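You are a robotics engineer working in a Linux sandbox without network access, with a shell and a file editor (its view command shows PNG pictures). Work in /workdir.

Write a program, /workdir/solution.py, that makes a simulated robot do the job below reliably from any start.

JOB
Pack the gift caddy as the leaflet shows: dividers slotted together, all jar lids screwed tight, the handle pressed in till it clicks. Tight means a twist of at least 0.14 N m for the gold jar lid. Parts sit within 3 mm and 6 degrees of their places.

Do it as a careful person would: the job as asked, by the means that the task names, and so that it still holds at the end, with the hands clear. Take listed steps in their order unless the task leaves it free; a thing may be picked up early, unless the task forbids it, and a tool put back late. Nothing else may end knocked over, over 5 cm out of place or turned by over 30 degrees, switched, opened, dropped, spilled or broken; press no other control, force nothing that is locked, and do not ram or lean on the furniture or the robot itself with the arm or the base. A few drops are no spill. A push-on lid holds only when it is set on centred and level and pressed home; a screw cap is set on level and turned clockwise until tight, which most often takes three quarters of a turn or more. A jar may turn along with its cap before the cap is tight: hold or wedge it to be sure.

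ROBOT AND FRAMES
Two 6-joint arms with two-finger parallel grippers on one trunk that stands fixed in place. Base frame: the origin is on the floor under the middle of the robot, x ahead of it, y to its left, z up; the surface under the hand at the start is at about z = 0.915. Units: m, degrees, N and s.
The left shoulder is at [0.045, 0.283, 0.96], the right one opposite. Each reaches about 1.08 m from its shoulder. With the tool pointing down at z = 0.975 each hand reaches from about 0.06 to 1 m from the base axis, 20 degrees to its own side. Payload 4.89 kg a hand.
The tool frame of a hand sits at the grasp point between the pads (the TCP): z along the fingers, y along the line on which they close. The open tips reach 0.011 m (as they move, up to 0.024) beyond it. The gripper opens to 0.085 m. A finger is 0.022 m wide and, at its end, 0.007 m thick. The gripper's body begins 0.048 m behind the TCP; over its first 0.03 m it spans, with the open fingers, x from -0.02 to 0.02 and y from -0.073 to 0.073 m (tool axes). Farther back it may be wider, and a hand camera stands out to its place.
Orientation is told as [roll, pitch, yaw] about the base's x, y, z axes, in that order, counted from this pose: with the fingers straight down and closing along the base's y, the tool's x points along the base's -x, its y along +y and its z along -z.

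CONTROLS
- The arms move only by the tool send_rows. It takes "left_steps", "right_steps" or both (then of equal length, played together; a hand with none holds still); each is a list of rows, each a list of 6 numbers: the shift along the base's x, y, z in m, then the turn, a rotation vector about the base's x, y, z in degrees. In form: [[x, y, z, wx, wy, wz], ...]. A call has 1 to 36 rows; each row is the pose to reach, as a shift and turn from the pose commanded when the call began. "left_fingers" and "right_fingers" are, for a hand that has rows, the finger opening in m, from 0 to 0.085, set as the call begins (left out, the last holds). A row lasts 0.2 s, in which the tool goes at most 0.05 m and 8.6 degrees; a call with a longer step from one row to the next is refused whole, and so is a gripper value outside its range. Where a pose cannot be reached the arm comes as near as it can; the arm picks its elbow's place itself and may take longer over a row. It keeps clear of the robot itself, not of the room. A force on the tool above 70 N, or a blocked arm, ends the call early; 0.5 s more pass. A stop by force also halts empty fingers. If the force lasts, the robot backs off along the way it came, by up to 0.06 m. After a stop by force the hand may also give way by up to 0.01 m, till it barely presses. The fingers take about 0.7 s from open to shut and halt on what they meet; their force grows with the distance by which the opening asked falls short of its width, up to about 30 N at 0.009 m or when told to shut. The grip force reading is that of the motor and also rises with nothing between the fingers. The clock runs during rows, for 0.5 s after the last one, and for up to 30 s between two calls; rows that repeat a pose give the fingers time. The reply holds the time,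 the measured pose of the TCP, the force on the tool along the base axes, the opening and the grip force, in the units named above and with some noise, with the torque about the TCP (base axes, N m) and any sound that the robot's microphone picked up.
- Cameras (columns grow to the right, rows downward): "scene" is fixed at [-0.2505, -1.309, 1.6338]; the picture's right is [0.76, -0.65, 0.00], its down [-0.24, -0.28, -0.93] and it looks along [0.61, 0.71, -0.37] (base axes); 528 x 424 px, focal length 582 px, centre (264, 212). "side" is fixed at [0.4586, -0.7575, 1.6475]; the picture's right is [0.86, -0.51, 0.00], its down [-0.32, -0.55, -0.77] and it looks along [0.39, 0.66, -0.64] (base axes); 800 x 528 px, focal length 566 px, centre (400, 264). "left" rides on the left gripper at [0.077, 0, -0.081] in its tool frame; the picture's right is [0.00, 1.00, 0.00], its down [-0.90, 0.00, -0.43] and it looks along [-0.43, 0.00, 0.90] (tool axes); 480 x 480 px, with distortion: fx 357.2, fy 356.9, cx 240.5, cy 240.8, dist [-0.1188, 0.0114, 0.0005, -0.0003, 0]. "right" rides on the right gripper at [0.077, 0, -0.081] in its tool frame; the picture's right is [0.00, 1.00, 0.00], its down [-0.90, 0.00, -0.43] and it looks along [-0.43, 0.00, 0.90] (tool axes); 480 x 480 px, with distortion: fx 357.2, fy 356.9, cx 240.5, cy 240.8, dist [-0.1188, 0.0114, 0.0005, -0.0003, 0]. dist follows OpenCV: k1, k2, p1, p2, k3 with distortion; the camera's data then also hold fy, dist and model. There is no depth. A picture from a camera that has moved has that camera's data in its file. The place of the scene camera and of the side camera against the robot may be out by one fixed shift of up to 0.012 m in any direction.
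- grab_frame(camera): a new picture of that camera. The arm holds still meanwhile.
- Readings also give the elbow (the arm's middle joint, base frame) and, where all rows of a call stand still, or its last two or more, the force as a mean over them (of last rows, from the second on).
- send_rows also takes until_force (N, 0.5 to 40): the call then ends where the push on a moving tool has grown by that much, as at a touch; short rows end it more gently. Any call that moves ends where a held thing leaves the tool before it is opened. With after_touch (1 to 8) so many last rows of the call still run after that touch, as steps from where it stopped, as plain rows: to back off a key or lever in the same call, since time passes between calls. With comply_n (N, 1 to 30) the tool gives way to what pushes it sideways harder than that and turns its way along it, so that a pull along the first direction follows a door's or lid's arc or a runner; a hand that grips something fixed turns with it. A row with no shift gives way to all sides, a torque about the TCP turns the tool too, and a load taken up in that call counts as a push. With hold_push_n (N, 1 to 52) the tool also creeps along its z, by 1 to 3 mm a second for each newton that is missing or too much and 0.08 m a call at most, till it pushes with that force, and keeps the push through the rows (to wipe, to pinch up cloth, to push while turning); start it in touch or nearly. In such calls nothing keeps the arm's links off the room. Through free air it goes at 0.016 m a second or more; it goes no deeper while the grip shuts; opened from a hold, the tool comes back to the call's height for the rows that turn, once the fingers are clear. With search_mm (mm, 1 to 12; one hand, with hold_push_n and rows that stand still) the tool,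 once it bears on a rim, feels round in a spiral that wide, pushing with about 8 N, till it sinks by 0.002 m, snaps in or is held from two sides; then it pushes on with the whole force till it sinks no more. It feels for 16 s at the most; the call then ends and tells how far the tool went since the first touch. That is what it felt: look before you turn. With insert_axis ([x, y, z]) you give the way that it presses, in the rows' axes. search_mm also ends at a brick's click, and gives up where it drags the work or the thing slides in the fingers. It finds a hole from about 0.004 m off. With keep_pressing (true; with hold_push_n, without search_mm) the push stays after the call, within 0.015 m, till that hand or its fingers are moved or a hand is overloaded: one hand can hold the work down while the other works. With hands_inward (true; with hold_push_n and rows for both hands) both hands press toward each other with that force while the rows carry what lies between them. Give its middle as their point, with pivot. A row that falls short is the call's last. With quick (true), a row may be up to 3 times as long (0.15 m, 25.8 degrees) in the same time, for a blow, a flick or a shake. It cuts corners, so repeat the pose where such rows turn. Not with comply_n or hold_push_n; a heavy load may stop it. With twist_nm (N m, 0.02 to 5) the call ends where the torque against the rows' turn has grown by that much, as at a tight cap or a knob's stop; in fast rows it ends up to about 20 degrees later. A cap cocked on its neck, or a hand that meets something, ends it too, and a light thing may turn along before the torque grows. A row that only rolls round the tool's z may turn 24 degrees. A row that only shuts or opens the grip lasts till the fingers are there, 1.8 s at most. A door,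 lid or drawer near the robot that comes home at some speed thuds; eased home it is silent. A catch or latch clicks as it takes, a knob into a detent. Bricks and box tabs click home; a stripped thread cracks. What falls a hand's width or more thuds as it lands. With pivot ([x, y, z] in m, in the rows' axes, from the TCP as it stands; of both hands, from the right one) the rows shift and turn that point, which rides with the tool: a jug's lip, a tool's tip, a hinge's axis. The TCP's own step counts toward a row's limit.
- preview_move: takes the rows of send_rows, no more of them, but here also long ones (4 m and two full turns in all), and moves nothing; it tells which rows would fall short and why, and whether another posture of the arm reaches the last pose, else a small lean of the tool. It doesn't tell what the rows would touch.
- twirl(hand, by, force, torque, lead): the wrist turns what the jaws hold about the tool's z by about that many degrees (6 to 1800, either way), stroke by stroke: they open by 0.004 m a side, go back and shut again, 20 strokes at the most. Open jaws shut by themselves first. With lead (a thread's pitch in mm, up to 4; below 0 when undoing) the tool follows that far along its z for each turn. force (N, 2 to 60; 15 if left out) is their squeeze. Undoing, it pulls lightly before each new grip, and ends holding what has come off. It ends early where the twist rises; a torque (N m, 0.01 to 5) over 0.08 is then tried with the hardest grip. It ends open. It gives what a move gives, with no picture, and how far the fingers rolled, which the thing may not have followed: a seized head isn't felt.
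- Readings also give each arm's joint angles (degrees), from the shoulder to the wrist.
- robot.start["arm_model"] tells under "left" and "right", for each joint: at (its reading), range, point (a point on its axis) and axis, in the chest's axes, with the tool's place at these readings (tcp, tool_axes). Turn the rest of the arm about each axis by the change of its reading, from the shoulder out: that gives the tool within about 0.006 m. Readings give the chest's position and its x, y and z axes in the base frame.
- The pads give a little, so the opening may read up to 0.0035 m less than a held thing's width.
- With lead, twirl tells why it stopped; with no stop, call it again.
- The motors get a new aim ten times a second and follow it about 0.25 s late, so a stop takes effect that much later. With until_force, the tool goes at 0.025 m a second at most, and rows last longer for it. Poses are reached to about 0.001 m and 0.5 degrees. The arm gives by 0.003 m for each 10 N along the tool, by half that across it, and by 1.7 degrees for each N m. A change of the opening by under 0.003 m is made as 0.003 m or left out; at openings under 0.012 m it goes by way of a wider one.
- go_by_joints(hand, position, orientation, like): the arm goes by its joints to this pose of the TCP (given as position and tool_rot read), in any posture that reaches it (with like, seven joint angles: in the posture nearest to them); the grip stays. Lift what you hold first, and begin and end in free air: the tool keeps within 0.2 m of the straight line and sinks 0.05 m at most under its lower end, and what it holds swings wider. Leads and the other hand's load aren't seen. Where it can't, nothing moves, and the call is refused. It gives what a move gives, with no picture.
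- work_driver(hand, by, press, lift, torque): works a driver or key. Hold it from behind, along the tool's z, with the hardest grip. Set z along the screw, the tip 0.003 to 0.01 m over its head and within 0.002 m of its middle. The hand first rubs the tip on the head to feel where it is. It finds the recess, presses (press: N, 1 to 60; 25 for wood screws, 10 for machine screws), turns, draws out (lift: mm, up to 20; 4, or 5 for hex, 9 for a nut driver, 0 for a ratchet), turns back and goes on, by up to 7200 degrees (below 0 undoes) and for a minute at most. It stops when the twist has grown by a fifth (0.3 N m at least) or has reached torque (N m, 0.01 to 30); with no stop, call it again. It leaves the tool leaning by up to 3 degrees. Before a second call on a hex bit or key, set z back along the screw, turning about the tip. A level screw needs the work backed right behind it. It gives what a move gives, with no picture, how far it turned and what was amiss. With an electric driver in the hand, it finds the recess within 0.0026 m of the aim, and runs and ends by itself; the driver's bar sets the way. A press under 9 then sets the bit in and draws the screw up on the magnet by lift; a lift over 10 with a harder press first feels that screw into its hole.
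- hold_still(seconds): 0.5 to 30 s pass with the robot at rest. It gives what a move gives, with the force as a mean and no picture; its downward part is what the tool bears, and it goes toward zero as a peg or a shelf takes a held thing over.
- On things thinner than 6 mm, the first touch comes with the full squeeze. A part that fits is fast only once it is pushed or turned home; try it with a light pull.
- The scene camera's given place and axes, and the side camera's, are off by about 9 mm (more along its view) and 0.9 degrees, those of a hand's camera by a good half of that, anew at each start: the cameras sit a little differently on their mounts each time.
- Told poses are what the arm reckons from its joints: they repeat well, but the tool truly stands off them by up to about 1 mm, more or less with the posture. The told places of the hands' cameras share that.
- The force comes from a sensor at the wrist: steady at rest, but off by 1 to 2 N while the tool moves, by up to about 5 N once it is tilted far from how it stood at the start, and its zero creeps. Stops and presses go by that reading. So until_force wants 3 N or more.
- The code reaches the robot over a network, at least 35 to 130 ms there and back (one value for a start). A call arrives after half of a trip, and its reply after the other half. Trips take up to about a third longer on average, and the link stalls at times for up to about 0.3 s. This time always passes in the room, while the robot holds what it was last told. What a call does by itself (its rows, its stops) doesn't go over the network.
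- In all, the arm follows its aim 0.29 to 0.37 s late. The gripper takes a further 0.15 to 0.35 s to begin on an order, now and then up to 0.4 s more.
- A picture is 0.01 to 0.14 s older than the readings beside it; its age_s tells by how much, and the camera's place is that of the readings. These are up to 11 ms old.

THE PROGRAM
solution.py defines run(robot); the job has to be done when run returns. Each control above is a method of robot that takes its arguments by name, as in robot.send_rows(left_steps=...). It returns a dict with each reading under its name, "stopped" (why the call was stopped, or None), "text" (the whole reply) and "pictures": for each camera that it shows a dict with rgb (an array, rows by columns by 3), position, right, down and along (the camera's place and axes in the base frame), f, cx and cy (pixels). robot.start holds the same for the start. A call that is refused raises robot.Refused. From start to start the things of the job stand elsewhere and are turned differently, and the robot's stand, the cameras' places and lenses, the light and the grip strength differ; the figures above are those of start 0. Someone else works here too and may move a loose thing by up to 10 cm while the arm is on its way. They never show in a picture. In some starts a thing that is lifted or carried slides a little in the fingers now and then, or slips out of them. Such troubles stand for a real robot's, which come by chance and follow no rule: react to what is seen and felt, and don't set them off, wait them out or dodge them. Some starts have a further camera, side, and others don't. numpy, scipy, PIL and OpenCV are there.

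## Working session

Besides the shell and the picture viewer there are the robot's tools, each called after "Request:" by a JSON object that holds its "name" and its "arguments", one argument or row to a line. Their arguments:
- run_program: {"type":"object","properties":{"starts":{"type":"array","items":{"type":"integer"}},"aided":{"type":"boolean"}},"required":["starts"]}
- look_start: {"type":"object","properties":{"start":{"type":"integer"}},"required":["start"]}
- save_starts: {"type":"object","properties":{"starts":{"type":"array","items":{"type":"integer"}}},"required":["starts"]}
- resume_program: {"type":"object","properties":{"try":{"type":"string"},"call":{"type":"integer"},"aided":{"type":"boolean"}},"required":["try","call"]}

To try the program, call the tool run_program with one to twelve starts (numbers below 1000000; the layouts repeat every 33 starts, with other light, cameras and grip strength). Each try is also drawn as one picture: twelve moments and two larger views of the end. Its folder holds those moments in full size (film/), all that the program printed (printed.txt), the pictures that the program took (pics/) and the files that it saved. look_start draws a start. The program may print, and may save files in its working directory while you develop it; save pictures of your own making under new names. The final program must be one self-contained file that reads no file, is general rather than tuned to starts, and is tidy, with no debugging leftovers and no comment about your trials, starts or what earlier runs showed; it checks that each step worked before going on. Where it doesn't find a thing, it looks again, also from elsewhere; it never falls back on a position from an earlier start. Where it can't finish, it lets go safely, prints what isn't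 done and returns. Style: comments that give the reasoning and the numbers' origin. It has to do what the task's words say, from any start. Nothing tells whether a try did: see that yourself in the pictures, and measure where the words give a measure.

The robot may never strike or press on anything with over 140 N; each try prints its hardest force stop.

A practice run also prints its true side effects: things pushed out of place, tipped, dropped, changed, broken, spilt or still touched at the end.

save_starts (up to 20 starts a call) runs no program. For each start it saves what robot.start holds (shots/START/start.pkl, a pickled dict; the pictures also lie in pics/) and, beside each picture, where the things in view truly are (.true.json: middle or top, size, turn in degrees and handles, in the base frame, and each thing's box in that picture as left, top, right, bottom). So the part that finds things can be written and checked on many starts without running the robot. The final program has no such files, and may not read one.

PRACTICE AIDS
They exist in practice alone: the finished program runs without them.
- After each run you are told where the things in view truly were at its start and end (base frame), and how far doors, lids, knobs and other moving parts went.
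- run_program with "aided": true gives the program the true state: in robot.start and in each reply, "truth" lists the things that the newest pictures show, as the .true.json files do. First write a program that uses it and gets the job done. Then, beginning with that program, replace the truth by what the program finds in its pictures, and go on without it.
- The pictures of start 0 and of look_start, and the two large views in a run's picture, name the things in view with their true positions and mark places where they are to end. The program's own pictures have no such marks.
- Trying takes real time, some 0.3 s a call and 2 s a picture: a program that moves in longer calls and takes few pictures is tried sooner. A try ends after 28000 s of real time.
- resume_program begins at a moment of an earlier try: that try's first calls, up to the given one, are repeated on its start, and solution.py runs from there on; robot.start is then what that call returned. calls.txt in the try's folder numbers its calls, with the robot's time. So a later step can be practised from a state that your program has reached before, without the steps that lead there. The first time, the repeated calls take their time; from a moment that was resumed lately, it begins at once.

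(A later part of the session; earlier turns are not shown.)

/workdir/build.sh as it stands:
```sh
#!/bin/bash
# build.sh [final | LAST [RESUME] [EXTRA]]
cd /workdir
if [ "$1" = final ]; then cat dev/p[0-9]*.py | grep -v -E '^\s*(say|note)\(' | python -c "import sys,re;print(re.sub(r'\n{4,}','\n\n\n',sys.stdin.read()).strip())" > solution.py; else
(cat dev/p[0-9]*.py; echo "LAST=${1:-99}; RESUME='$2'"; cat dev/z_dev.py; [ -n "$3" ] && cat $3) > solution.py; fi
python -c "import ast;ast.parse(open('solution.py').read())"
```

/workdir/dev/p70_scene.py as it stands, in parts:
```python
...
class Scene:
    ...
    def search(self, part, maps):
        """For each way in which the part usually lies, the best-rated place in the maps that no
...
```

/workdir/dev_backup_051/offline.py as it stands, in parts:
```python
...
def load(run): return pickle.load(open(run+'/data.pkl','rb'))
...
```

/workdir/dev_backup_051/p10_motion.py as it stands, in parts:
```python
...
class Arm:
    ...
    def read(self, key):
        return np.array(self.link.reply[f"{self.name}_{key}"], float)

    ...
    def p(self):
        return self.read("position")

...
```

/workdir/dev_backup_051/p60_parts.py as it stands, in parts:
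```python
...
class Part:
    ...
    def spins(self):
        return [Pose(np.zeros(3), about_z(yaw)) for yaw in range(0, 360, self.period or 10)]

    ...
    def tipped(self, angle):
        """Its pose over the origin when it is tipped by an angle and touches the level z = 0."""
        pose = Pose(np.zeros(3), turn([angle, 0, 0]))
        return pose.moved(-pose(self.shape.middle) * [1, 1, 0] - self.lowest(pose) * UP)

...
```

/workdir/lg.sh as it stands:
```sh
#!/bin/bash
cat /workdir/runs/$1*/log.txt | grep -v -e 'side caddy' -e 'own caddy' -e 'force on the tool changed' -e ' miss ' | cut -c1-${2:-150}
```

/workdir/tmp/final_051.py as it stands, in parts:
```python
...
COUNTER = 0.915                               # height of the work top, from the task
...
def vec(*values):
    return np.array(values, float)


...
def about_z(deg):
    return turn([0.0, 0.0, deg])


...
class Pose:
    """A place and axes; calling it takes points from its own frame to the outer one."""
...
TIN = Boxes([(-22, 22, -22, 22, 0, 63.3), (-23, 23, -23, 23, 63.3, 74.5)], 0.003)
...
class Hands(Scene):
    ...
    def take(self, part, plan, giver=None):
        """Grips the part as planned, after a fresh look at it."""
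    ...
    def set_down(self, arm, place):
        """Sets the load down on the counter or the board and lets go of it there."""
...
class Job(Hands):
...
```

```bash
cd /workdir; python - <<'EOF'
import cv2,glob,numpy as np
ims=[]
for d in sorted(glob.glob('runs/051_*')):
    f=sorted(glob.glob(d+'/pics/*.png'),key=lambda s:int(s.split('/')[-1].split('_')[0]))[-1]
    im=cv2.imread(f)[::-1,::-1].copy(); im=cv2.resize(im,(400,400),interpolation=cv2.INTER_AREA); cv2.putText(im,d[-3:],(4,18),0,0.6,(0,255,255),2); ims.append(im)
cv2.imwrite('tmp/a.png',np.vstack([np.hstack(ims[i:i+4]) for i in range(0,12,4)]))
EOF
```

```text
(no output)
```

View /workdir/tmp/a.png

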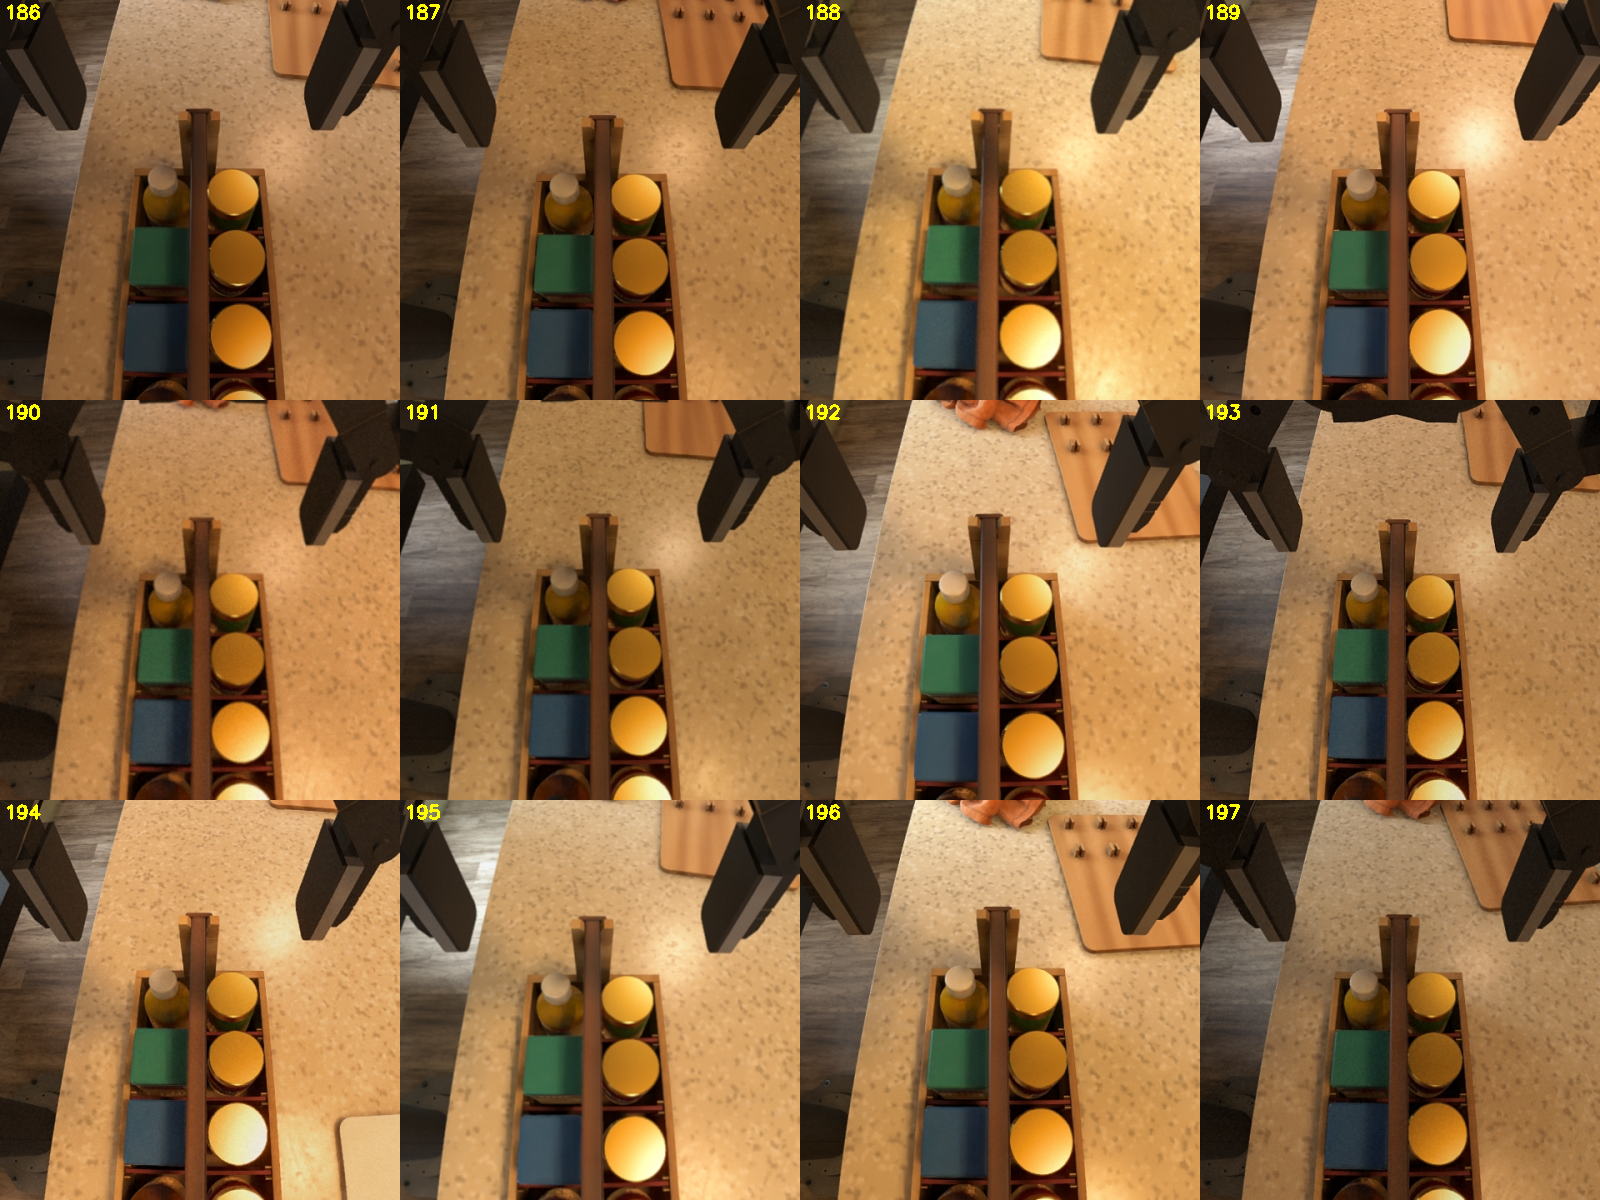

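View /workdir/runs/051_start194/film.png

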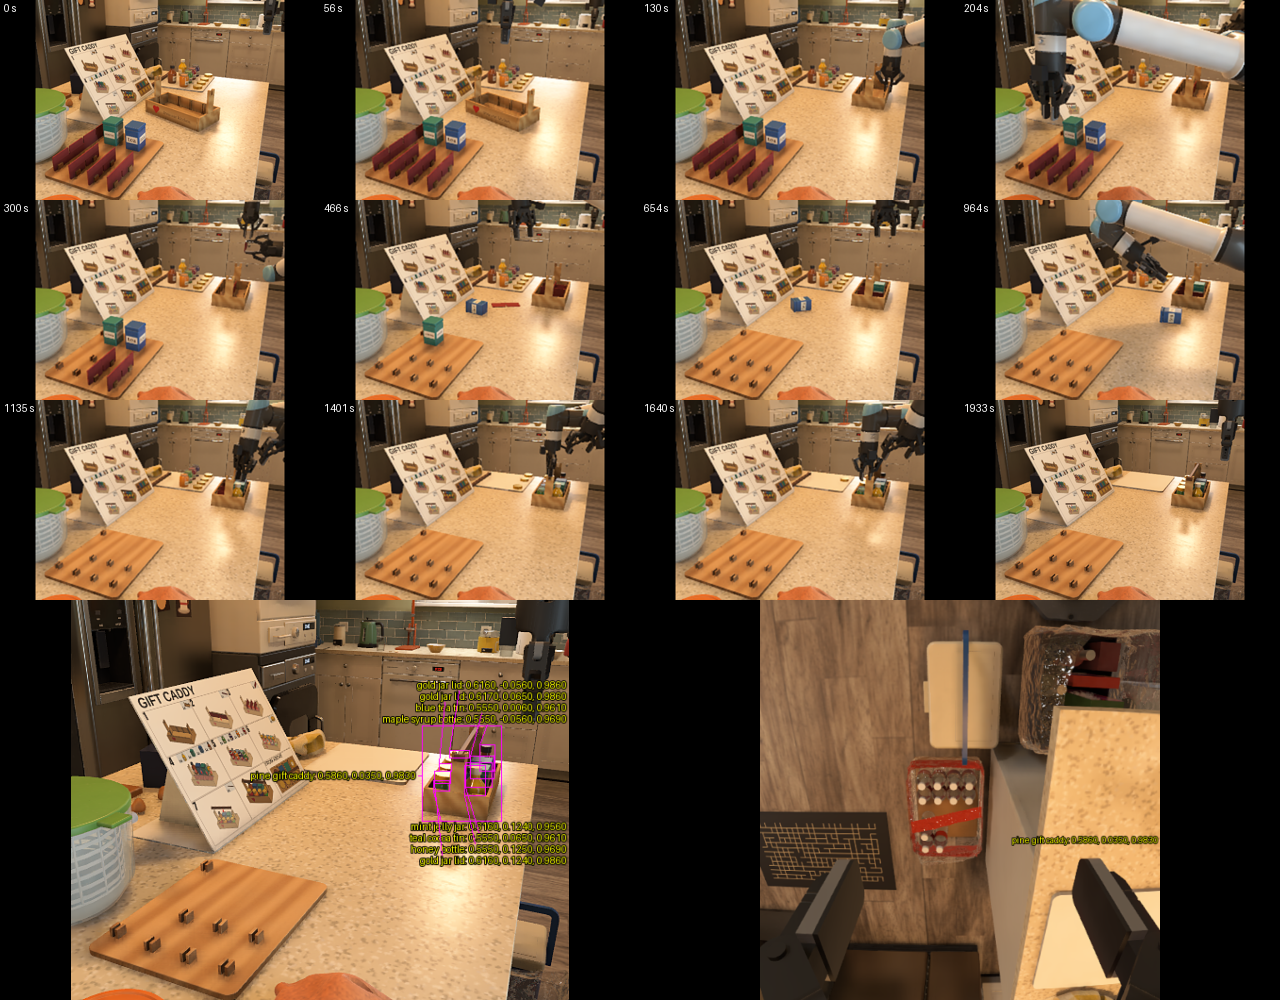

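```bash
cd /workdir; head -3 runs/051_start194/calls.txt | cut -c1-200; grep -c . runs/051_start194/calls.txt; for d in runs/051_*; do echo $d $(grep -c -i 'left the tool' $d/calls.txt) $(ls $d/pics/*.png | wc -l); done; python - <<'EOF'
import cv2,glob,json,numpy as np
# the last hand picture of each try that looks down on the strawberry cell, and a mid-run film frame
ims=[]
for d in sorted(glob.glob('runs/051_*')):
    fs=sorted(glob.glob(d+'/pics/*_right.json'),key=lambda s:int(s.split('/')[-1].split('_')[0]))
    best=None
    for f in fs[-3:]:
        j=json.load(open(f)); v=np.array([0.616,-0.06,0.99])-j['position']; z=v@j['along']
        u=(j['cx']+357*(v@j['right'])/z, j['cy']+357*(v@j['down'])/z)
        if 60<u[0]<420 and 40<u[1]<440: best=f,u
    f,u=best; im=cv2.imread(f[:-5]+'.png'); im=cv2.getRectSubPix(im,(260,260),u); cv2.putText(im,d[-3:]+' '+f.split('/')[-1][:4],(4,18),0,0.55,(0,255,255),2); ims.append(im)
cv2.imwrite('tmp/a.png',np.vstack([np.hstack(ims[i:i+6]) for i in range(0,12,6)]))
EOF
```

```text
1 4.8 s send_rows
2 4.9 s grab_frame
3 9.2 s send_rows
816
runs/051_start186 0 144
runs/051_start187 0 111
runs/051_start188 0 137
runs/051_start189 0 119
runs/051_start190 0 139
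runs/051_start191 0 128
runs/051_start192 0 115
runs/051_start193 0 128
runs/051_start194 0 183
runs/051_start195 0 114
runs/051_start196 0 114
runs/051_start197 0 120Traceback (most recent call last):
  File "<stdin>", line 11, in <module>
TypeError: cannot unpack non-iterable NoneType object
```

View /workdir/tmp/a.png

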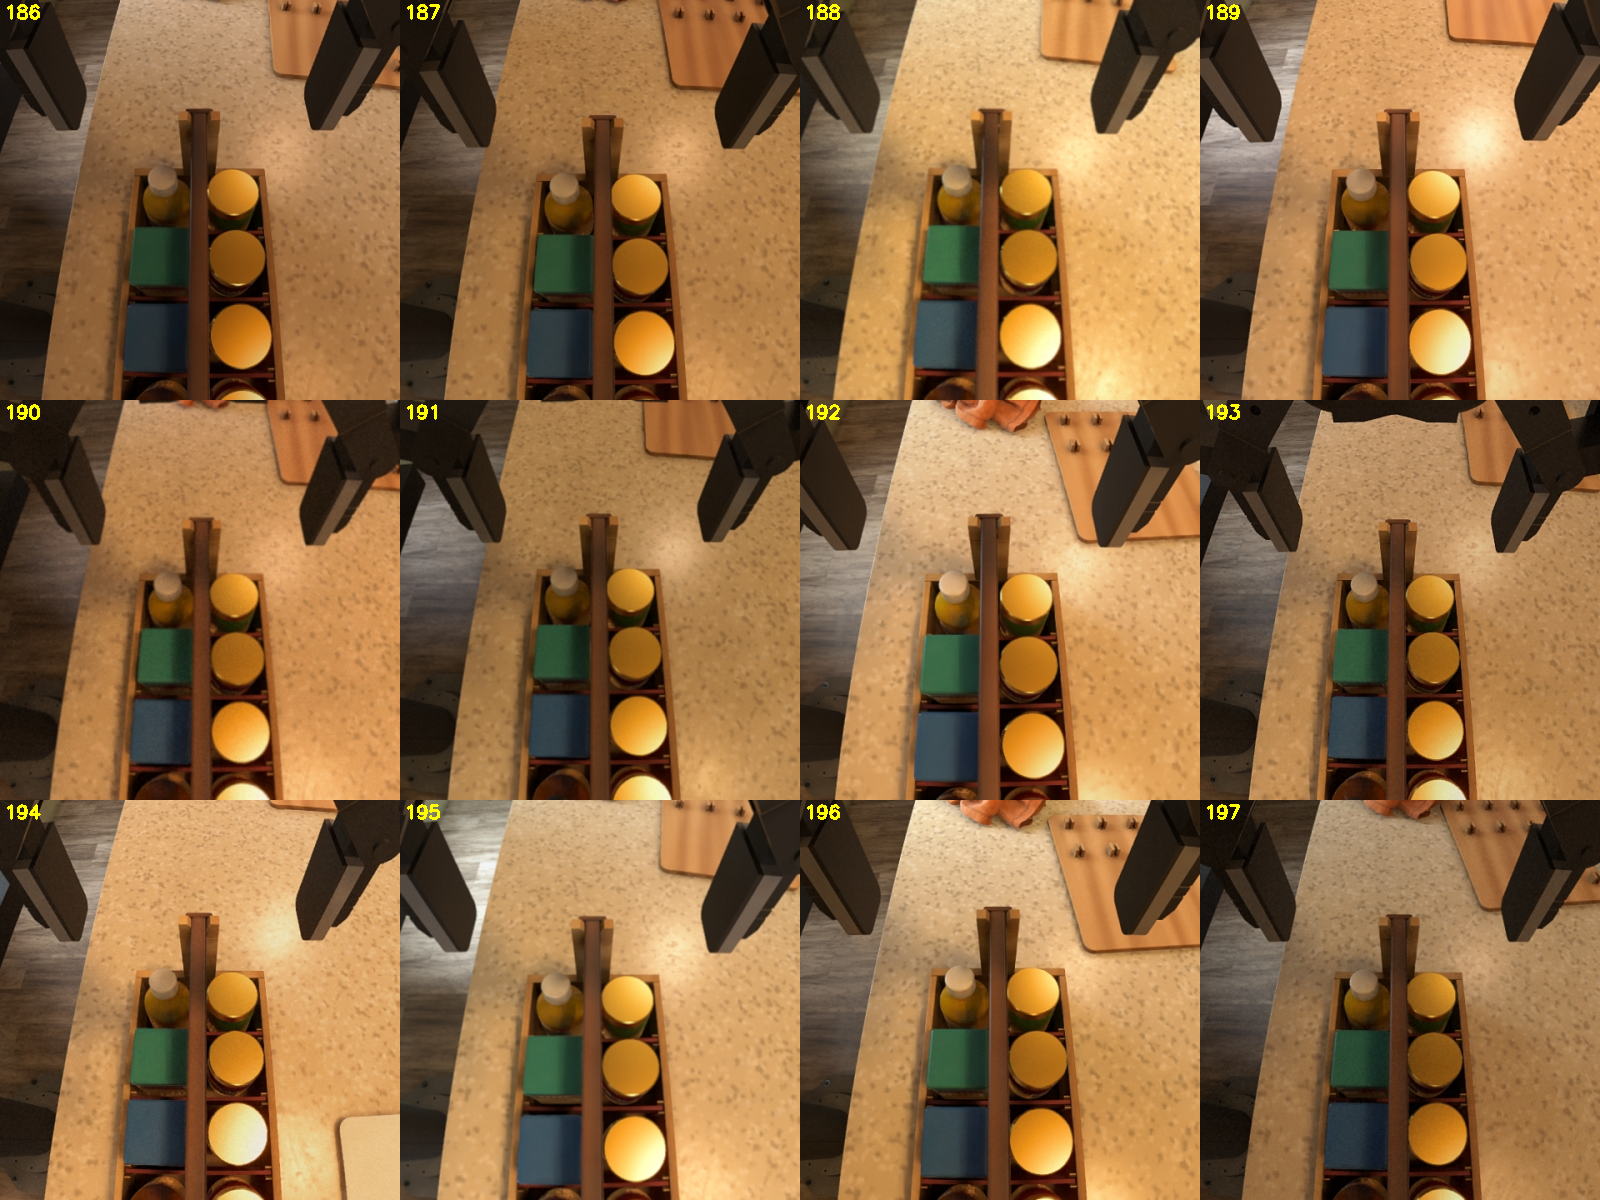

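```bash
cd /workdir; python - <<'EOF'
import cv2,glob,json,numpy as np
ims=[]
for d in sorted(glob.glob('runs/051_*')):
    fs=sorted(glob.glob(d+'/pics/*_left.json'),key=lambda s:int(s.split('/')[-1].split('_')[0]))
    f=fs[-1]; j=json.load(open(f)); v=np.array([0.59,0.03,0.98])-j['position']; z=v@j['along']
    u=(j['cx']+357*(v@j['right'])/z, j['cy']+357*(v@j['down'])/z)
    im=cv2.imread(f[:-5]+'.png'); im=cv2.getRectSubPix(im,(300,220),u)[::-1,::-1].copy(); cv2.putText(im,d[-3:],(4,18),0,0.55,(0,255,255),2); ims.append(im)
cv2.imwrite('tmp/b.png',np.vstack([np.hstack(ims[i:i+4]) for i in range(0,12,4)]))
# searches: runs of three pictures by one hand, one move apart, after the first survey
for d in sorted(glob.glob('runs/051_*')):
    L=[l.split() for l in open(d+'/calls.txt')]; g=[int(l[0]) for l in L if l[3]=='grab_frame']; t={int(l[0]):l[1] for l in L}
    ps=sorted(glob.glob(d+'/pics/*.json'),key=lambda s:int(s.split('/')[-1].split('_')[0]))
    ps=[p for p in ps if int(p.split('/')[-1].split('_')[0])>0]
    out=[];i=23
    while i<len(ps)-2:
        js=[json.load(open(p)) for p in ps[i:i+3]]; hands={p.split('_')[-1] for p in ps[i:i+3]}
        P=[np.array(j['position'])+0.37*np.array(j['along']) for j in js]
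        if len(hands)==1 and max(np.linalg.norm(P[0]-P[1]),np.linalg.norm(P[1]-P[2]))<0.05 and np.linalg.norm(np.array(js[0]['position'])-js[2]['position'])>0.12:
            out.append((ps[i+1].split('/')[-1][:-5],tuple(float(x) for x in np.round(P[1][:2],2)))); i+=3
        else: i+=1
    print(d[-3:],[o for o in out if np.hypot(o[1][0]-0.585,o[1][1]-0.03)>0.03], 'caddy searches',sum(np.hypot(o[1][0]-0.585,o[1][1]-0.03)<=0.03 for o in out))
EOF
```

```text
186 [('177_left', (0.68, 0.03))] caddy searches 4
187 [] caddy searches 0
188 [] caddy searches 1
189 [('207_left', (0.83, 0.49))] caddy searches 1
190 [] caddy searches 3
191 [('243_left', (0.73, 0.4))] caddy searches 2
192 [] caddy searches 0
193 [] caddy searches 2
194 [('132_left', (0.77, 0.12)), ('227_left', (0.74, 0.16)), ('316_right', (0.43, -0.4)), ('387_left', (0.62, 0.32)), ('409_left', (0.62, 0.32)), ('431_left', (0.62, 0.32)), ('454_left', (0.62, 0.32))] caddy searches 7
195 [] caddy searches 0
196 [] caddy searches 0
197 [] caddy searches 1
```

View /workdir/tmp/b.png

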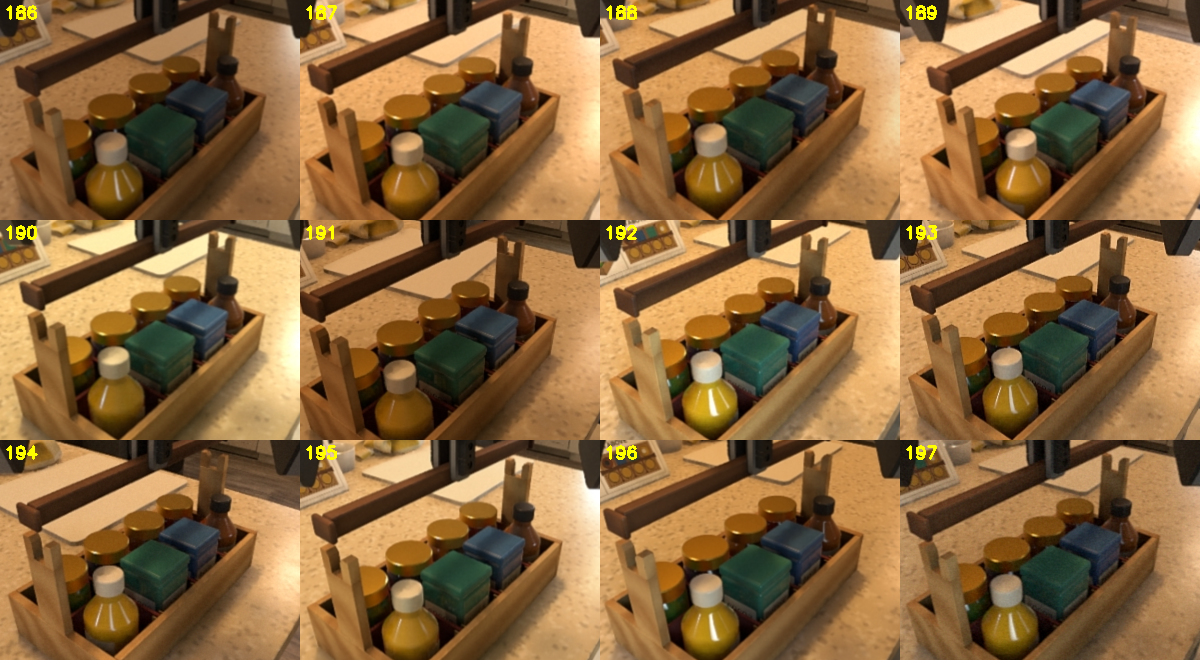

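```bash
cd /workdir; python - <<'EOF'
import cv2,glob,json,numpy as np
ims=[]
for d in sorted(glob.glob('runs/051_*')):
    ps=sorted(glob.glob(d+'/pics/*.json'),key=lambda s:int(s.split('/')[-1].split('_')[0]))
    ps=[p for p in ps if int(p.split('/')[-1].split('_')[0])>0]
    i=23
    while i<len(ps)-5:
        js=[json.load(open(p)) for p in ps[i:i+3]]; hands={p.split('_')[-1] for p in ps[i:i+3]}
        P=[np.array(j['position'])+0.37*np.array(j['along']) for j in js]
        if len(hands)==1 and max(np.linalg.norm(P[0]-P[1]),np.linalg.norm(P[1]-P[2]))<0.05 and np.linalg.norm(np.array(js[0]['position'])-js[2]['position'])>0.12:
            if np.hypot(P[1][0]-0.585,P[1][1]-0.03)<=0.03:
                pair=[]
                for p in (ps[i-1],ps[i+4]):
                    im=cv2.resize(cv2.imread(p[:-5]+'.png')[::-1,::-1].copy(),(230,230),interpolation=cv2.INTER_AREA); cv2.putText(im,d[-3:]+' '+p.split('/')[-1][:5],(3,14),0,0.45,(0,255,255),1); pair.append(im)
                ims.append(np.hstack(pair+[np.zeros((230,8,3),np.uint8)]))
            i+=3
        else: i+=1
while len(ims)%4: ims.append(ims[0]*0)
cv2.imwrite('tmp/b.png',np.vstack([np.hstack(ims[i:i+4]) for i in range(0,len(ims),4)]))
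EOF
```

```text
(no output)
```

View /workdir/tmp/b.png

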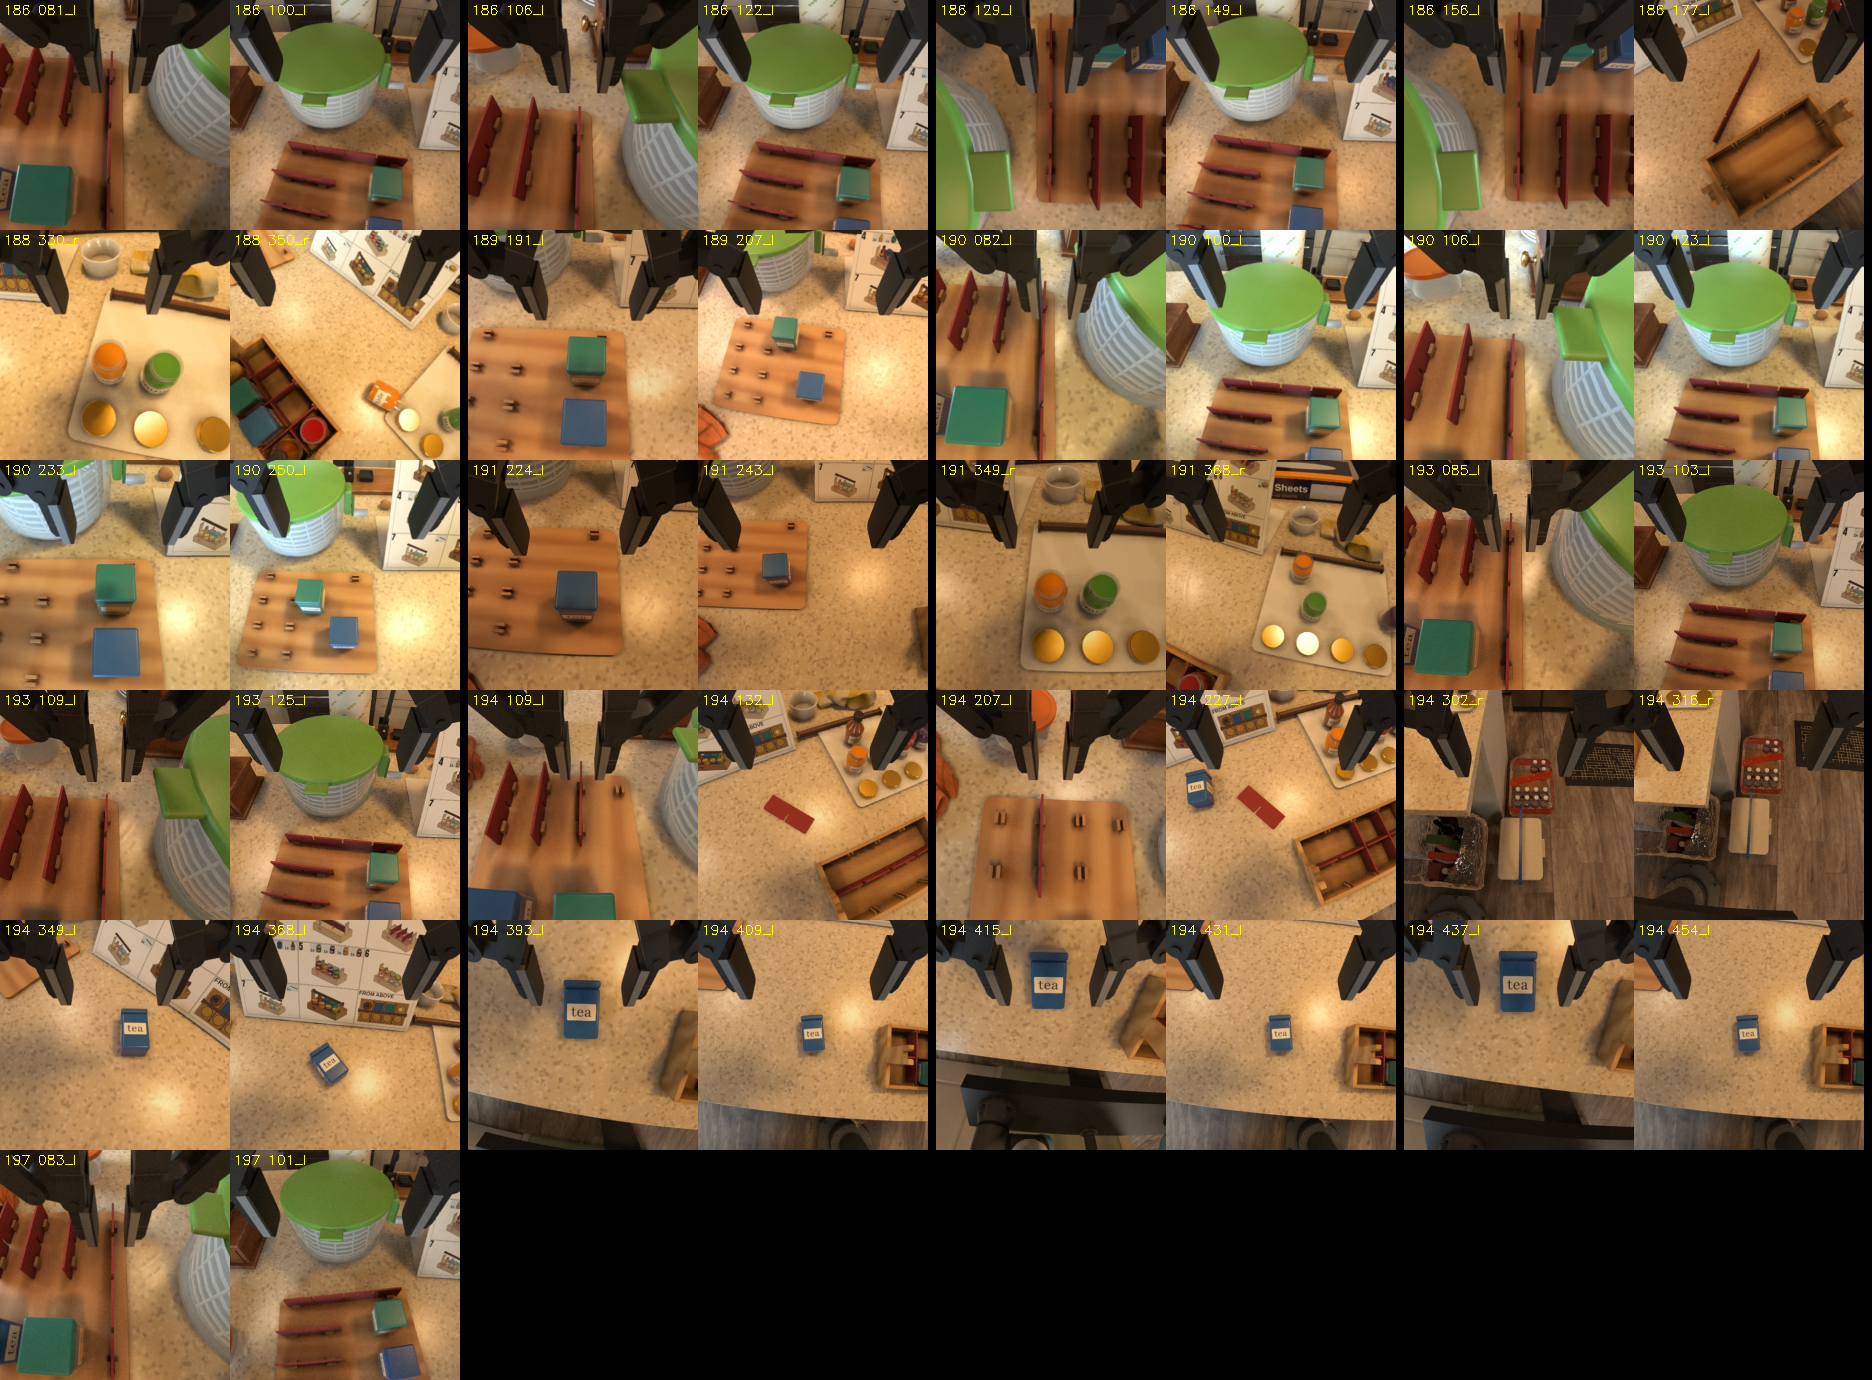

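```bash
cd /workdir; d=runs/051_start194; ls $d/pics | grep png | sort -n | awk -F_ '$1>=340 && $1<=500' | tr '\n' ' '; echo; awk '{printf "%s:%s%s ", $1,$2,($4=="grab_frame"?"G":"")}' $d/calls.txt | tr ' ' '\n' | sed -n '318,450p' | tr '\n' ' '; python - <<'EOF'
import json,numpy as np,glob
np.set_printoptions(precision=3,suppress=True)
print()
for f in sorted(glob.glob('/workdir/runs/051_start194/pics/*.json'),key=lambda s:int(s.split('/')[-1].split('_')[0])):
    n=int(f.split('/')[-1].split('_')[0])
    if n in (349,393,415,437) or 368<n<385 or 456<n<475:
        j=json.load(open(f)); r,d,a=map(np.array,(j['right'],j['down'],j['along'])); z=0.9026*a-0.4305*d; x=-0.4305*a-0.9026*d
        print(f.split('/')[-1],'tcp',np.array(j['position'])-0.077*x+0.081*z,'z',z,'y',r)
EOF
```

```text
341_right.png 343_right.png 345_right.png 347_left.png 349_left.png 360_left.png 362_left.png 364_left.png 366_left.png 368_left.png 370_left.png 374_left.png 385_left.png 387_left.png 389_left.png 393_left.png 401_left.png 403_left.png 405_left.png 407_left.png 409_left.png 411_left.png 415_left.png 423_left.png 425_left.png 427_left.png 429_left.png 431_left.png 433_left.png 437_left.png 446_left.png 448_left.png 450_left.png 452_left.png 454_left.png 456_left.png 460_left.png 472_left.png 481_left.png 482_right.png 491_left.png 494_right.png 
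318:744.0G 319:747.1 320:747.2G 321:752.6 322:752.7G 323:755.5 324:755.6G 325:758.4 326:758.5G 327:767.6 328:768.7 329:768.8G 330:770.1 331:774.7 332:777.2 333:779.0 334:783.4 335:785.2 336:786.8 337:788.5 338:790.1 339:792.8 340:792.9G 341:796.1 342:796.2G 343:799.3 344:799.5G 345:810.4 346:811.5 347:811.6G 348:812.8 349:817.7 350:820.2 351:822.0 352:823.5 353:825.4 354:830.4 355:830.5G 356:833.6 357:833.8G 358:836.9 359:837.0G 360:842.1 361:842.2G 362:845.3 363:845.5G 364:848.6 365:848.7G 366:859.9 367:861.0 368:861.2G 369:862.4 370:867.8 371:870.4 372:872.1 373:873.6 374:875.6 375:881.4 376:881.5G 377:884.6 378:884.7G 379:887.9 380:888.0G 381:893.2 382:893.4G 383:896.5 384:896.6G 385:899.8 386:899.9G 387:911.3 388:912.5 389:912.6G 390:913.7 391:918.8 392:921.3 393:923.1 394:925.4 395:927.4 396:932.5 397:933.7 398:933.8G 399:937.1 400:937.2G 401:940.4 402:940.5G 403:945.7 404:945.8G 405:949.0 406:949.1G 407:952.2 408:952.3G 409:964.0 410:965.2 411:965.3G 412:966.5 413:971.9 414:974.4 415:976.1 416:981.9 417:984.7 418:986.3 419:987.6 420:989.3 421:990.9 422:992.9 423:993.0G 424:994.1 425:998.1 426:1000.6 427:1002.4 428:1006.5 429:1014.6 430:1019.0 431:1019.1G 432:1019.2G 433:1020.6 434:1021.8 435:1026.7 436:1030.5 437:1032.1 438:1033.8 439:1035.4 440:1036.7 441:1036.8G 442:1041.4 443:1045.4 444:1045.5G 445:1046.8 446:1050.7 447:1053.3 448:1054.8 449:1062.8 450:1065.6 
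349_left.json tcp [0.769 0.278 1.13 ] z [ 0.001 -0.003 -1.   ] y [-0.678  0.735 -0.003]
370_left.json tcp [0.764 0.224 1.2  ] z [-0.011 -0.018 -1.   ] y [-0.697  0.718 -0.005]
374_left.json tcp [0.836 0.291 1.065] z [-0.    -0.001 -1.   ] y [-0.67   0.742 -0.001]
393_left.json tcp [0.647 0.324 1.065] z [-0.576 -0.115 -0.809] y [-0.195  0.981 -0.001]
415_left.json tcp [0.656 0.326 1.066] z [-0.841 -0.166 -0.515] y [-0.178  0.984 -0.025]
437_left.json tcp [0.629 0.32  1.065] z [-0.698 -0.113 -0.708] y [-0.158  0.987 -0.001]
460_left.json tcp [0.662 0.326 1.066] z [-0.824 -0.171 -0.54 ] y [-0.178  0.983 -0.04 ]
472_left.json tcp [0.56  0.321 1.091] z [ 0.004 -0.006 -1.   ] y [-0.002  1.    -0.005]
```

```bash
cd /workdir; ./build.sh 11
```

```text
(no output)
```

Request:
{"name": "run_program", "arguments": {
  "starts": [194],
  "aided": true
}}

```text
start 194: the program ran to its end; ended at 524 s after 219 calls; force stops 0; side effects: none; picture: runs/052_start194/film.png
truly, at the start (base frame, m): pine gift caddy middle [0.734, 0.317, 0.983], turned 160.0 degrees; long card divider middle [0.914, 0.683, 0.945], turned -91.0 degrees; short card divider middle [0.855, 0.754, 0.945], turned -91.0 degrees; short card divider middle [0.8, 0.755, 0.945], turned -91.0 degrees; short card divider middle [0.745, 0.756, 0.945], turned -91.0 degrees; strawberry jam jar middle [0.832, -0.16, 0.957], turned -90.0 degrees; apricot jam jar middle [0.832, -0.02, 0.957], turned -90.0 degrees; blueberry jam jar middle [0.832, -0.23, 0.957], turned -90.0 degrees; mint jelly jar middle [0.832, -0.09, 0.957], turned -90.0 degrees; maple syrup bottle middle [0.908, -0.055, 0.97], turned -90.0 degrees; blue tea tin middle [0.78, 0.61, 0.962], turned -91.0 degrees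; teal cocoa tin middle [0.856, 0.609, 0.962], turned -91.0 degrees; honey bottle middle [0.903, -0.215, 0.97], turned 128.0 degrees; gold jar lid middle [0.76, -0.02, 0.93], turned -90.0 degrees; gold jar lid middle [0.76, -0.09, 0.93], turned -90.0 degrees; gold jar lid middle [0.76, -0.16, 0.93], turned -90.0 degrees
truly, at the end (base frame, m): pine gift caddy middle [0.585, 0.032, 0.983], turned 90.0 degrees; long card divider middle [0.585, 0.032, 0.944], turned -90.0 degrees; short card divider middle [0.585, 0.032, 0.944], turned 180.0 degrees; short card divider middle [0.585, 0.092, 0.944], turned 180.0 degrees; short card divider middle [0.585, -0.028, 0.944], turned 180.0 degrees; strawberry jam jar middle [0.832, -0.16, 0.957], turned -90.0 degrees; apricot jam jar middle [0.832, -0.02, 0.957], turned -90.0 degrees; blueberry jam jar middle [0.832, -0.23, 0.957], turned -90.0 degrees; mint jelly jar middle [0.832, -0.09, 0.957], turned -90.0 degrees; maple syrup bottle middle [0.908, -0.055, 0.97], turned -90.0 degrees; blue tea tin middle [0.555, 0.004, 0.961], turned 180.0 degrees; teal cocoa tin middle [0.555, 0.062, 0.961], turned -90.0 degrees; honey bottle middle [0.903, -0.215, 0.97], turned 128.0 degrees; gold jar lid middle [0.76, -0.02, 0.93], turned -90.0 degrees; gold jar lid middle [0.76, -0.09, 0.93], turned -90.0 degrees; gold jar lid middle [0.76, -0.16, 0.93], turned -90.0 degrees
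```

```bash
cd /workdir; cp tmp/final_051.py solution.py; ./lg.sh 052 150 | sed -n '/==== step 2 /,$p' | grep -v -e rivals -e ' caddy r' -e held -e down -e 'seat error' -e packed | head -90
```

```text
#62 ==== step 2 t 141.3000 cpu 33
#62 plan long divider 3.7700 left [-91.  16.  -0.   0.] [-90.  16.  -0.   0.] 0
#65 hover long divider r=0.48 [0.9141 0.6821 0.9243] 88.7 t0.0 err [ 0.1 -0.8  0.3] -0.3 tilt 0
#69 grip long divider 0.0029 t 158.4000
#84 ==== step 3 t 195.7000 cpu 34
#84 plan short divider 1 1.3400 left [89. -8.  0.  0.] [-0. -0.  8.  0.] 0
#88 hover short divider 1 r=0.79 [0.7466 0.7588 0.924 ] 88.9 t0.0 err [ 1.6  2.8 -0.1] -0.1 tilt 0
#92 grip short divider 1 0.0029 t 215.1000
#106 ==== step 4 t 252.1000 cpu 35
#106 plan short divider 2 0.4000 left [89.  0.  0. -0.] [-0. -0. -0.  0.] 0
#109 hover short divider 2 r=0.88 [0.8565 0.7545 0.924 ] 88.6 t0.0 err [ 1.5  0.5 -0.1] -0.4 tilt 0
#113 grip short divider 2 0.0029 t 268.9000
#127 ==== step 5 t 304.4000 cpu 36
#127 plan short divider 3 1.3400 left [89. -8.  0.  0.] [-0. -0.  8.  0.] 0
#131 hover short divider 3 r=0.66 [0.8018 0.7555 0.924 ] 88.7 t0.0 err [ 0.8  0.5 -0.1] -0.3 tilt 0
#135 grip short divider 3 0.0029 t 323.8000
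#138 TROUBLE Trouble('the short divider 3 slipped out of the hand') t 337.4000
#152  short divider 3 r=0.47 [0.7147 0.0907 0.915 ] -0.0 t0.0 err [ 0.7 -0.3 -0.1] -0.0 tilt 0
#152 plan short divider 3 1.1100 left [-0.  0.  8. -0.] [-0.  0.  8. -0.] 0
#155 hover short divider 3 r=0.89 [0.7154 0.0914 0.915 ] -0.1 t0.0 err [ 1.4  0.4 -0.1] -0.1 tilt 0
#159 grip short divider 3 0.0029 t 390.9000
#172 ==== step 6 t 420.3000 cpu 51
#175 ==== step 7 t 428.4000 cpu 51
#177 ==== step 8 t 430.1000 cpu 51
#179 ==== step 9 t 431.6000 cpu 51
#179 plan cocoa tin 0.0800 left [-0.  0. -0.  0.] [-0. -0. -0.  0.] 0
#181 hover cocoa tin r=0.39 [0.8572 0.6086 0.9243] -1.5 t0.0 err [ 0.2 -0.4 -0.4] -0.5 tilt 0
#185 grip cocoa tin 0.0468 t 445.4000
#199 ==== step 10 t 479.8000 cpu 52
#199 plan tea tin 0.2900 left [ 1. -0. -0.  0.] [-90.  -0.  -0.   0.] 0
#201 hover tea tin r=0.61 [0.7812 0.6103 0.924 ] -1.4 t0.0 err [ 0.2  0.3 -0.8] -0.4 tilt 0
#205 grip tea tin 0.0468 t 494.2000
```

```bash
cd /workdir; cmp solution.py tmp/final_051.py && echo "solution.py = confirmed build"; grep -h TROUBLE runs/04[067]*/log.txt | grep -v '(test)' | sed -E "s/.*Trouble\('//; s/'\).*//; s/ [0-9]//; s/\[.*//" | sort | uniq -c | sort -rn | head -24; for f in runs/047*/log.txt; do grep -B3 -E "TROUBLE.*(tin|jar|syrup|honey) (could not|slipped)" $f | grep -v rivals | cut -c1-140; done | head -50
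```

```text
solution.py = confirmed build
     16 there is no room to take the short divider
     11 the way to the long divider is blocked
      9 the short divider slipped out of the hand
      8 the short divider does not go down to its place
      6 there is no room to take the handle
      6 the blueberry jar is not to be found
      5 the lid does not go down to its place
      4 the way to the handle is blocked
      4 the long divider slipped out of the hand
      3 the lid slipped out of the hand
      3 the lid is not where it was
      2 the way to the apricot jar is blocked
      2 the short divider could not be gripped
      2 the mint jar could not be gripped
      2 the cocoa tin could not be gripped
      2 the blueberry jar could not be gripped
      1 the way to the tea tin is blocked
      1 the way to the cocoa tin is blocked
      1 the way to the blueberry jar is blocked
      1 the tea tin slipped out of the hand
      1 the strawberry jar could not be gripped
      1 the maple syrup slipped out of the hand
      1 the honey slipped out of the hand
      1 the handle is not where it was
#245 plan cocoa tin 8.2500 left [-87.  36.   2.  -0.] [ -0.  -0. -54.   0.] 0
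#248 hover cocoa tin r=0.66 [0.8115 0.3004 0.938 ] -175.7 t90.0 err [-0.1 -0.8 -0. ] 2.3 tilt 90
#252 grip cocoa tin 0.0484 t 606.2000
#253 TROUBLE Trouble('the cocoa tin could not be gripped') t 607.7000
--
#268 plan cocoa tin 14.9300 left [-87.  63.   4.  -0.] [ 10.   5. -27.   0.] 0
#271 hover cocoa tin r=0.34 [0.8119 0.3007 0.9378] 2.6 t90.0 err [ 0.6 -0.5 -0.2] 0.6 tilt 90
#275 grip cocoa tin 0.0476 t 668.3000
#276 TROUBLE Trouble('the cocoa tin could not be gripped') t 669.8000
#260 hover cocoa tin r=0.37 [0.8388 0.3961 0.9238] -1.1 t0.1 err [ 1.8  0.1 -0.9] -0.1 tilt 0
#264 grip cocoa tin 0.0468 t 598.7000
#266   STOP stopped in row 18 (left hand): the held thing left the tool; the commanded pose is now the measured one
#266 TROUBLE Trouble('the cocoa tin slipped out of the hand') t 606.2000
#503 plan blueberry jar 0.0100 right [ 0.  0.  0. -0.] [40.  0.  0. -0.] 0
#505 hover blueberry jar r=0.58 [ 0.8427 -0.3339  0.924 ] 0.1 t0.0 err [-0.3  0.1 -3.5] 91.1 tilt 0
#509 grip blueberry jar 0.0274 t 1267.9000
#510 TROUBLE Trouble('the blueberry jar could not be gripped') t 1269.6000
#624 hover blueberry jar r=0.41 [ 0.7187 -0.0051  0.9385] -144.7 t90.0 err [-3.3  1.9 -0.4] -179.7 tilt 90
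#628 grip blueberry jar 0.0463 t 1531.7000
#629   STOP stopped in row 13 (right hand): the held thing left the tool; the commanded pose is now the measured one
#629 TROUBLE Trouble('the blueberry jar slipped out of the hand') t 1534.7000
```

```bash
cd /workdir; python - <<'EOF'
import glob,re,collections
ok=collections.defaultdict(list); bad=collections.defaultdict(list)
for f in glob.glob('runs/0[345]*/log.txt'):
    L=open(f).read().splitlines(); tilt=None
    for i,l in enumerate(L):
        m=re.search(r'hover .* t([\d.]+) ',l+' ')
        if m: tilt=float(m[1])
        m=re.match(r'#\d+ grip (.*) ([\d.]+) t ',l)
        if m and tilt is not None:
            k=[w for w in ('tin','jar','lid','divider','handle','caddy','honey','maple') if w in m[1]][0]; k='bottle' if k in('honey','maple') else k
            k=(k,'fallen' if tilt>30 else 'upright'); fail=i+1<len(L) and 'could not be gripped' in L[i+1]
            (bad if fail else ok)[k].append(round(float(m[2])*1000,1))
for k in sorted({*ok,*bad}):
    v=sorted(ok[k]); print(k,'ok',len(v),(v[0],v[len(v)//2],v[-1]) if v else '', 'rejected',sorted(bad[k]))
EOF
grep -n "tin = " -A2 dev/p60_parts.py
```

```text
('bottle', 'fallen') ok 7 (23.9, 45.2, 45.5) rejected []
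('bottle', 'upright') ok 114 (23.4, 23.8, 24.1) rejected []
('caddy', 'upright') ok 65 (6.6, 6.8, 7.3) rejected []
('divider', 'fallen') ok 26 (2.8, 41.9, 42.4) rejected [38.0, 38.0, 38.0, 38.0, 38.0, 38.0, 38.0, 38.4, 38.4, 38.4, 38.4, 38.4, 38.4, 38.5, 38.9]
('divider', 'upright') ok 291 (2.7, 2.8, 3.5) rejected []
('handle', 'fallen') ok 3 (13.3, 16.0, 16.0) rejected []
('handle', 'upright') ok 64 (11.8, 12.0, 12.2) rejected []
('jar', 'fallen') ok 27 (39.1, 46.7, 46.8) rejected []
('jar', 'upright') ok 211 (38.4, 39.6, 40.2) rejected [27.1, 27.2, 27.3, 27.4, 27.9, 28.0]
('lid', 'fallen') ok 57 (44.8, 46.1, 46.5) rejected []
('lid', 'upright') ok 303 (45.2, 46.2, 46.5) rejected []
('tin', 'fallen') ok 9 (46.0, 46.8, 47.1) rejected [47.6, 48.4, 48.4]
('tin', 'upright') ok 113 (46.0, 46.8, 47.3) rejected []
126:    tin = (grips(0.047, [(0, 0, 55)], every[::9], leans) + grips(0.047, [(0, 0, 66.5)], every[::9], (0,), 2),
127-           all_round(0.044, [(0, 0, 42), (0, 0, 20)], every[::9], (0.012, 0.004)))
128-    bottle = (grips(0.0236, [(0, 0, 77)], every, leans),
```

```bash
cd /workdir; sed -i 's/all_round(0.044, \[(0, 0, 42), (0, 0, 20)\]/all_round(0.047, [(0, 0, 42), (0, 0, 20)]/' dev/p60_parts.py; cat > dev/x19.py <<'EOF'
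MAXT=20; MAXP=6
Job.sequence=lambda s:[s.caddy,s.parts[4],s.parts[5]]
_attempt=Job.attempt
def _attempt2(self,part):
    if part.shape is TIN:
        arm=self.arms['left']; spot=vec(0.62,0.32,COUNTER+0.006)
        goals=[Pose(spot,about_z(y))@part.tipped(55)@s for y in range(0,360,20) for s in part.spins()]
        plan=self.plan(part,part.rescues,goals,[arm]); self.take(part,plan); self.set_down(arm,plan.goal); part.sure=False
    _attempt(self,part)
Job.attempt=_attempt2
Job.end=lambda s: print([p.name+':'+str(p.fault)[:50] for p in s.parts[4:6] if not p.done])
EOF
./build.sh 99 "" dev/x19.py; diff -r dev dev_backup_051 | grep -v '^Only'
```

```text
diff -r dev/p60_parts.py dev_backup_051/p60_parts.py
127c127
<            all_round(0.047, [(0, 0, 42), (0, 0, 20)], every[::9], (0.012, 0.004)))
---
>            all_round(0.044, [(0, 0, 42), (0, 0, 20)], every[::9], (0.012, 0.004)))
```

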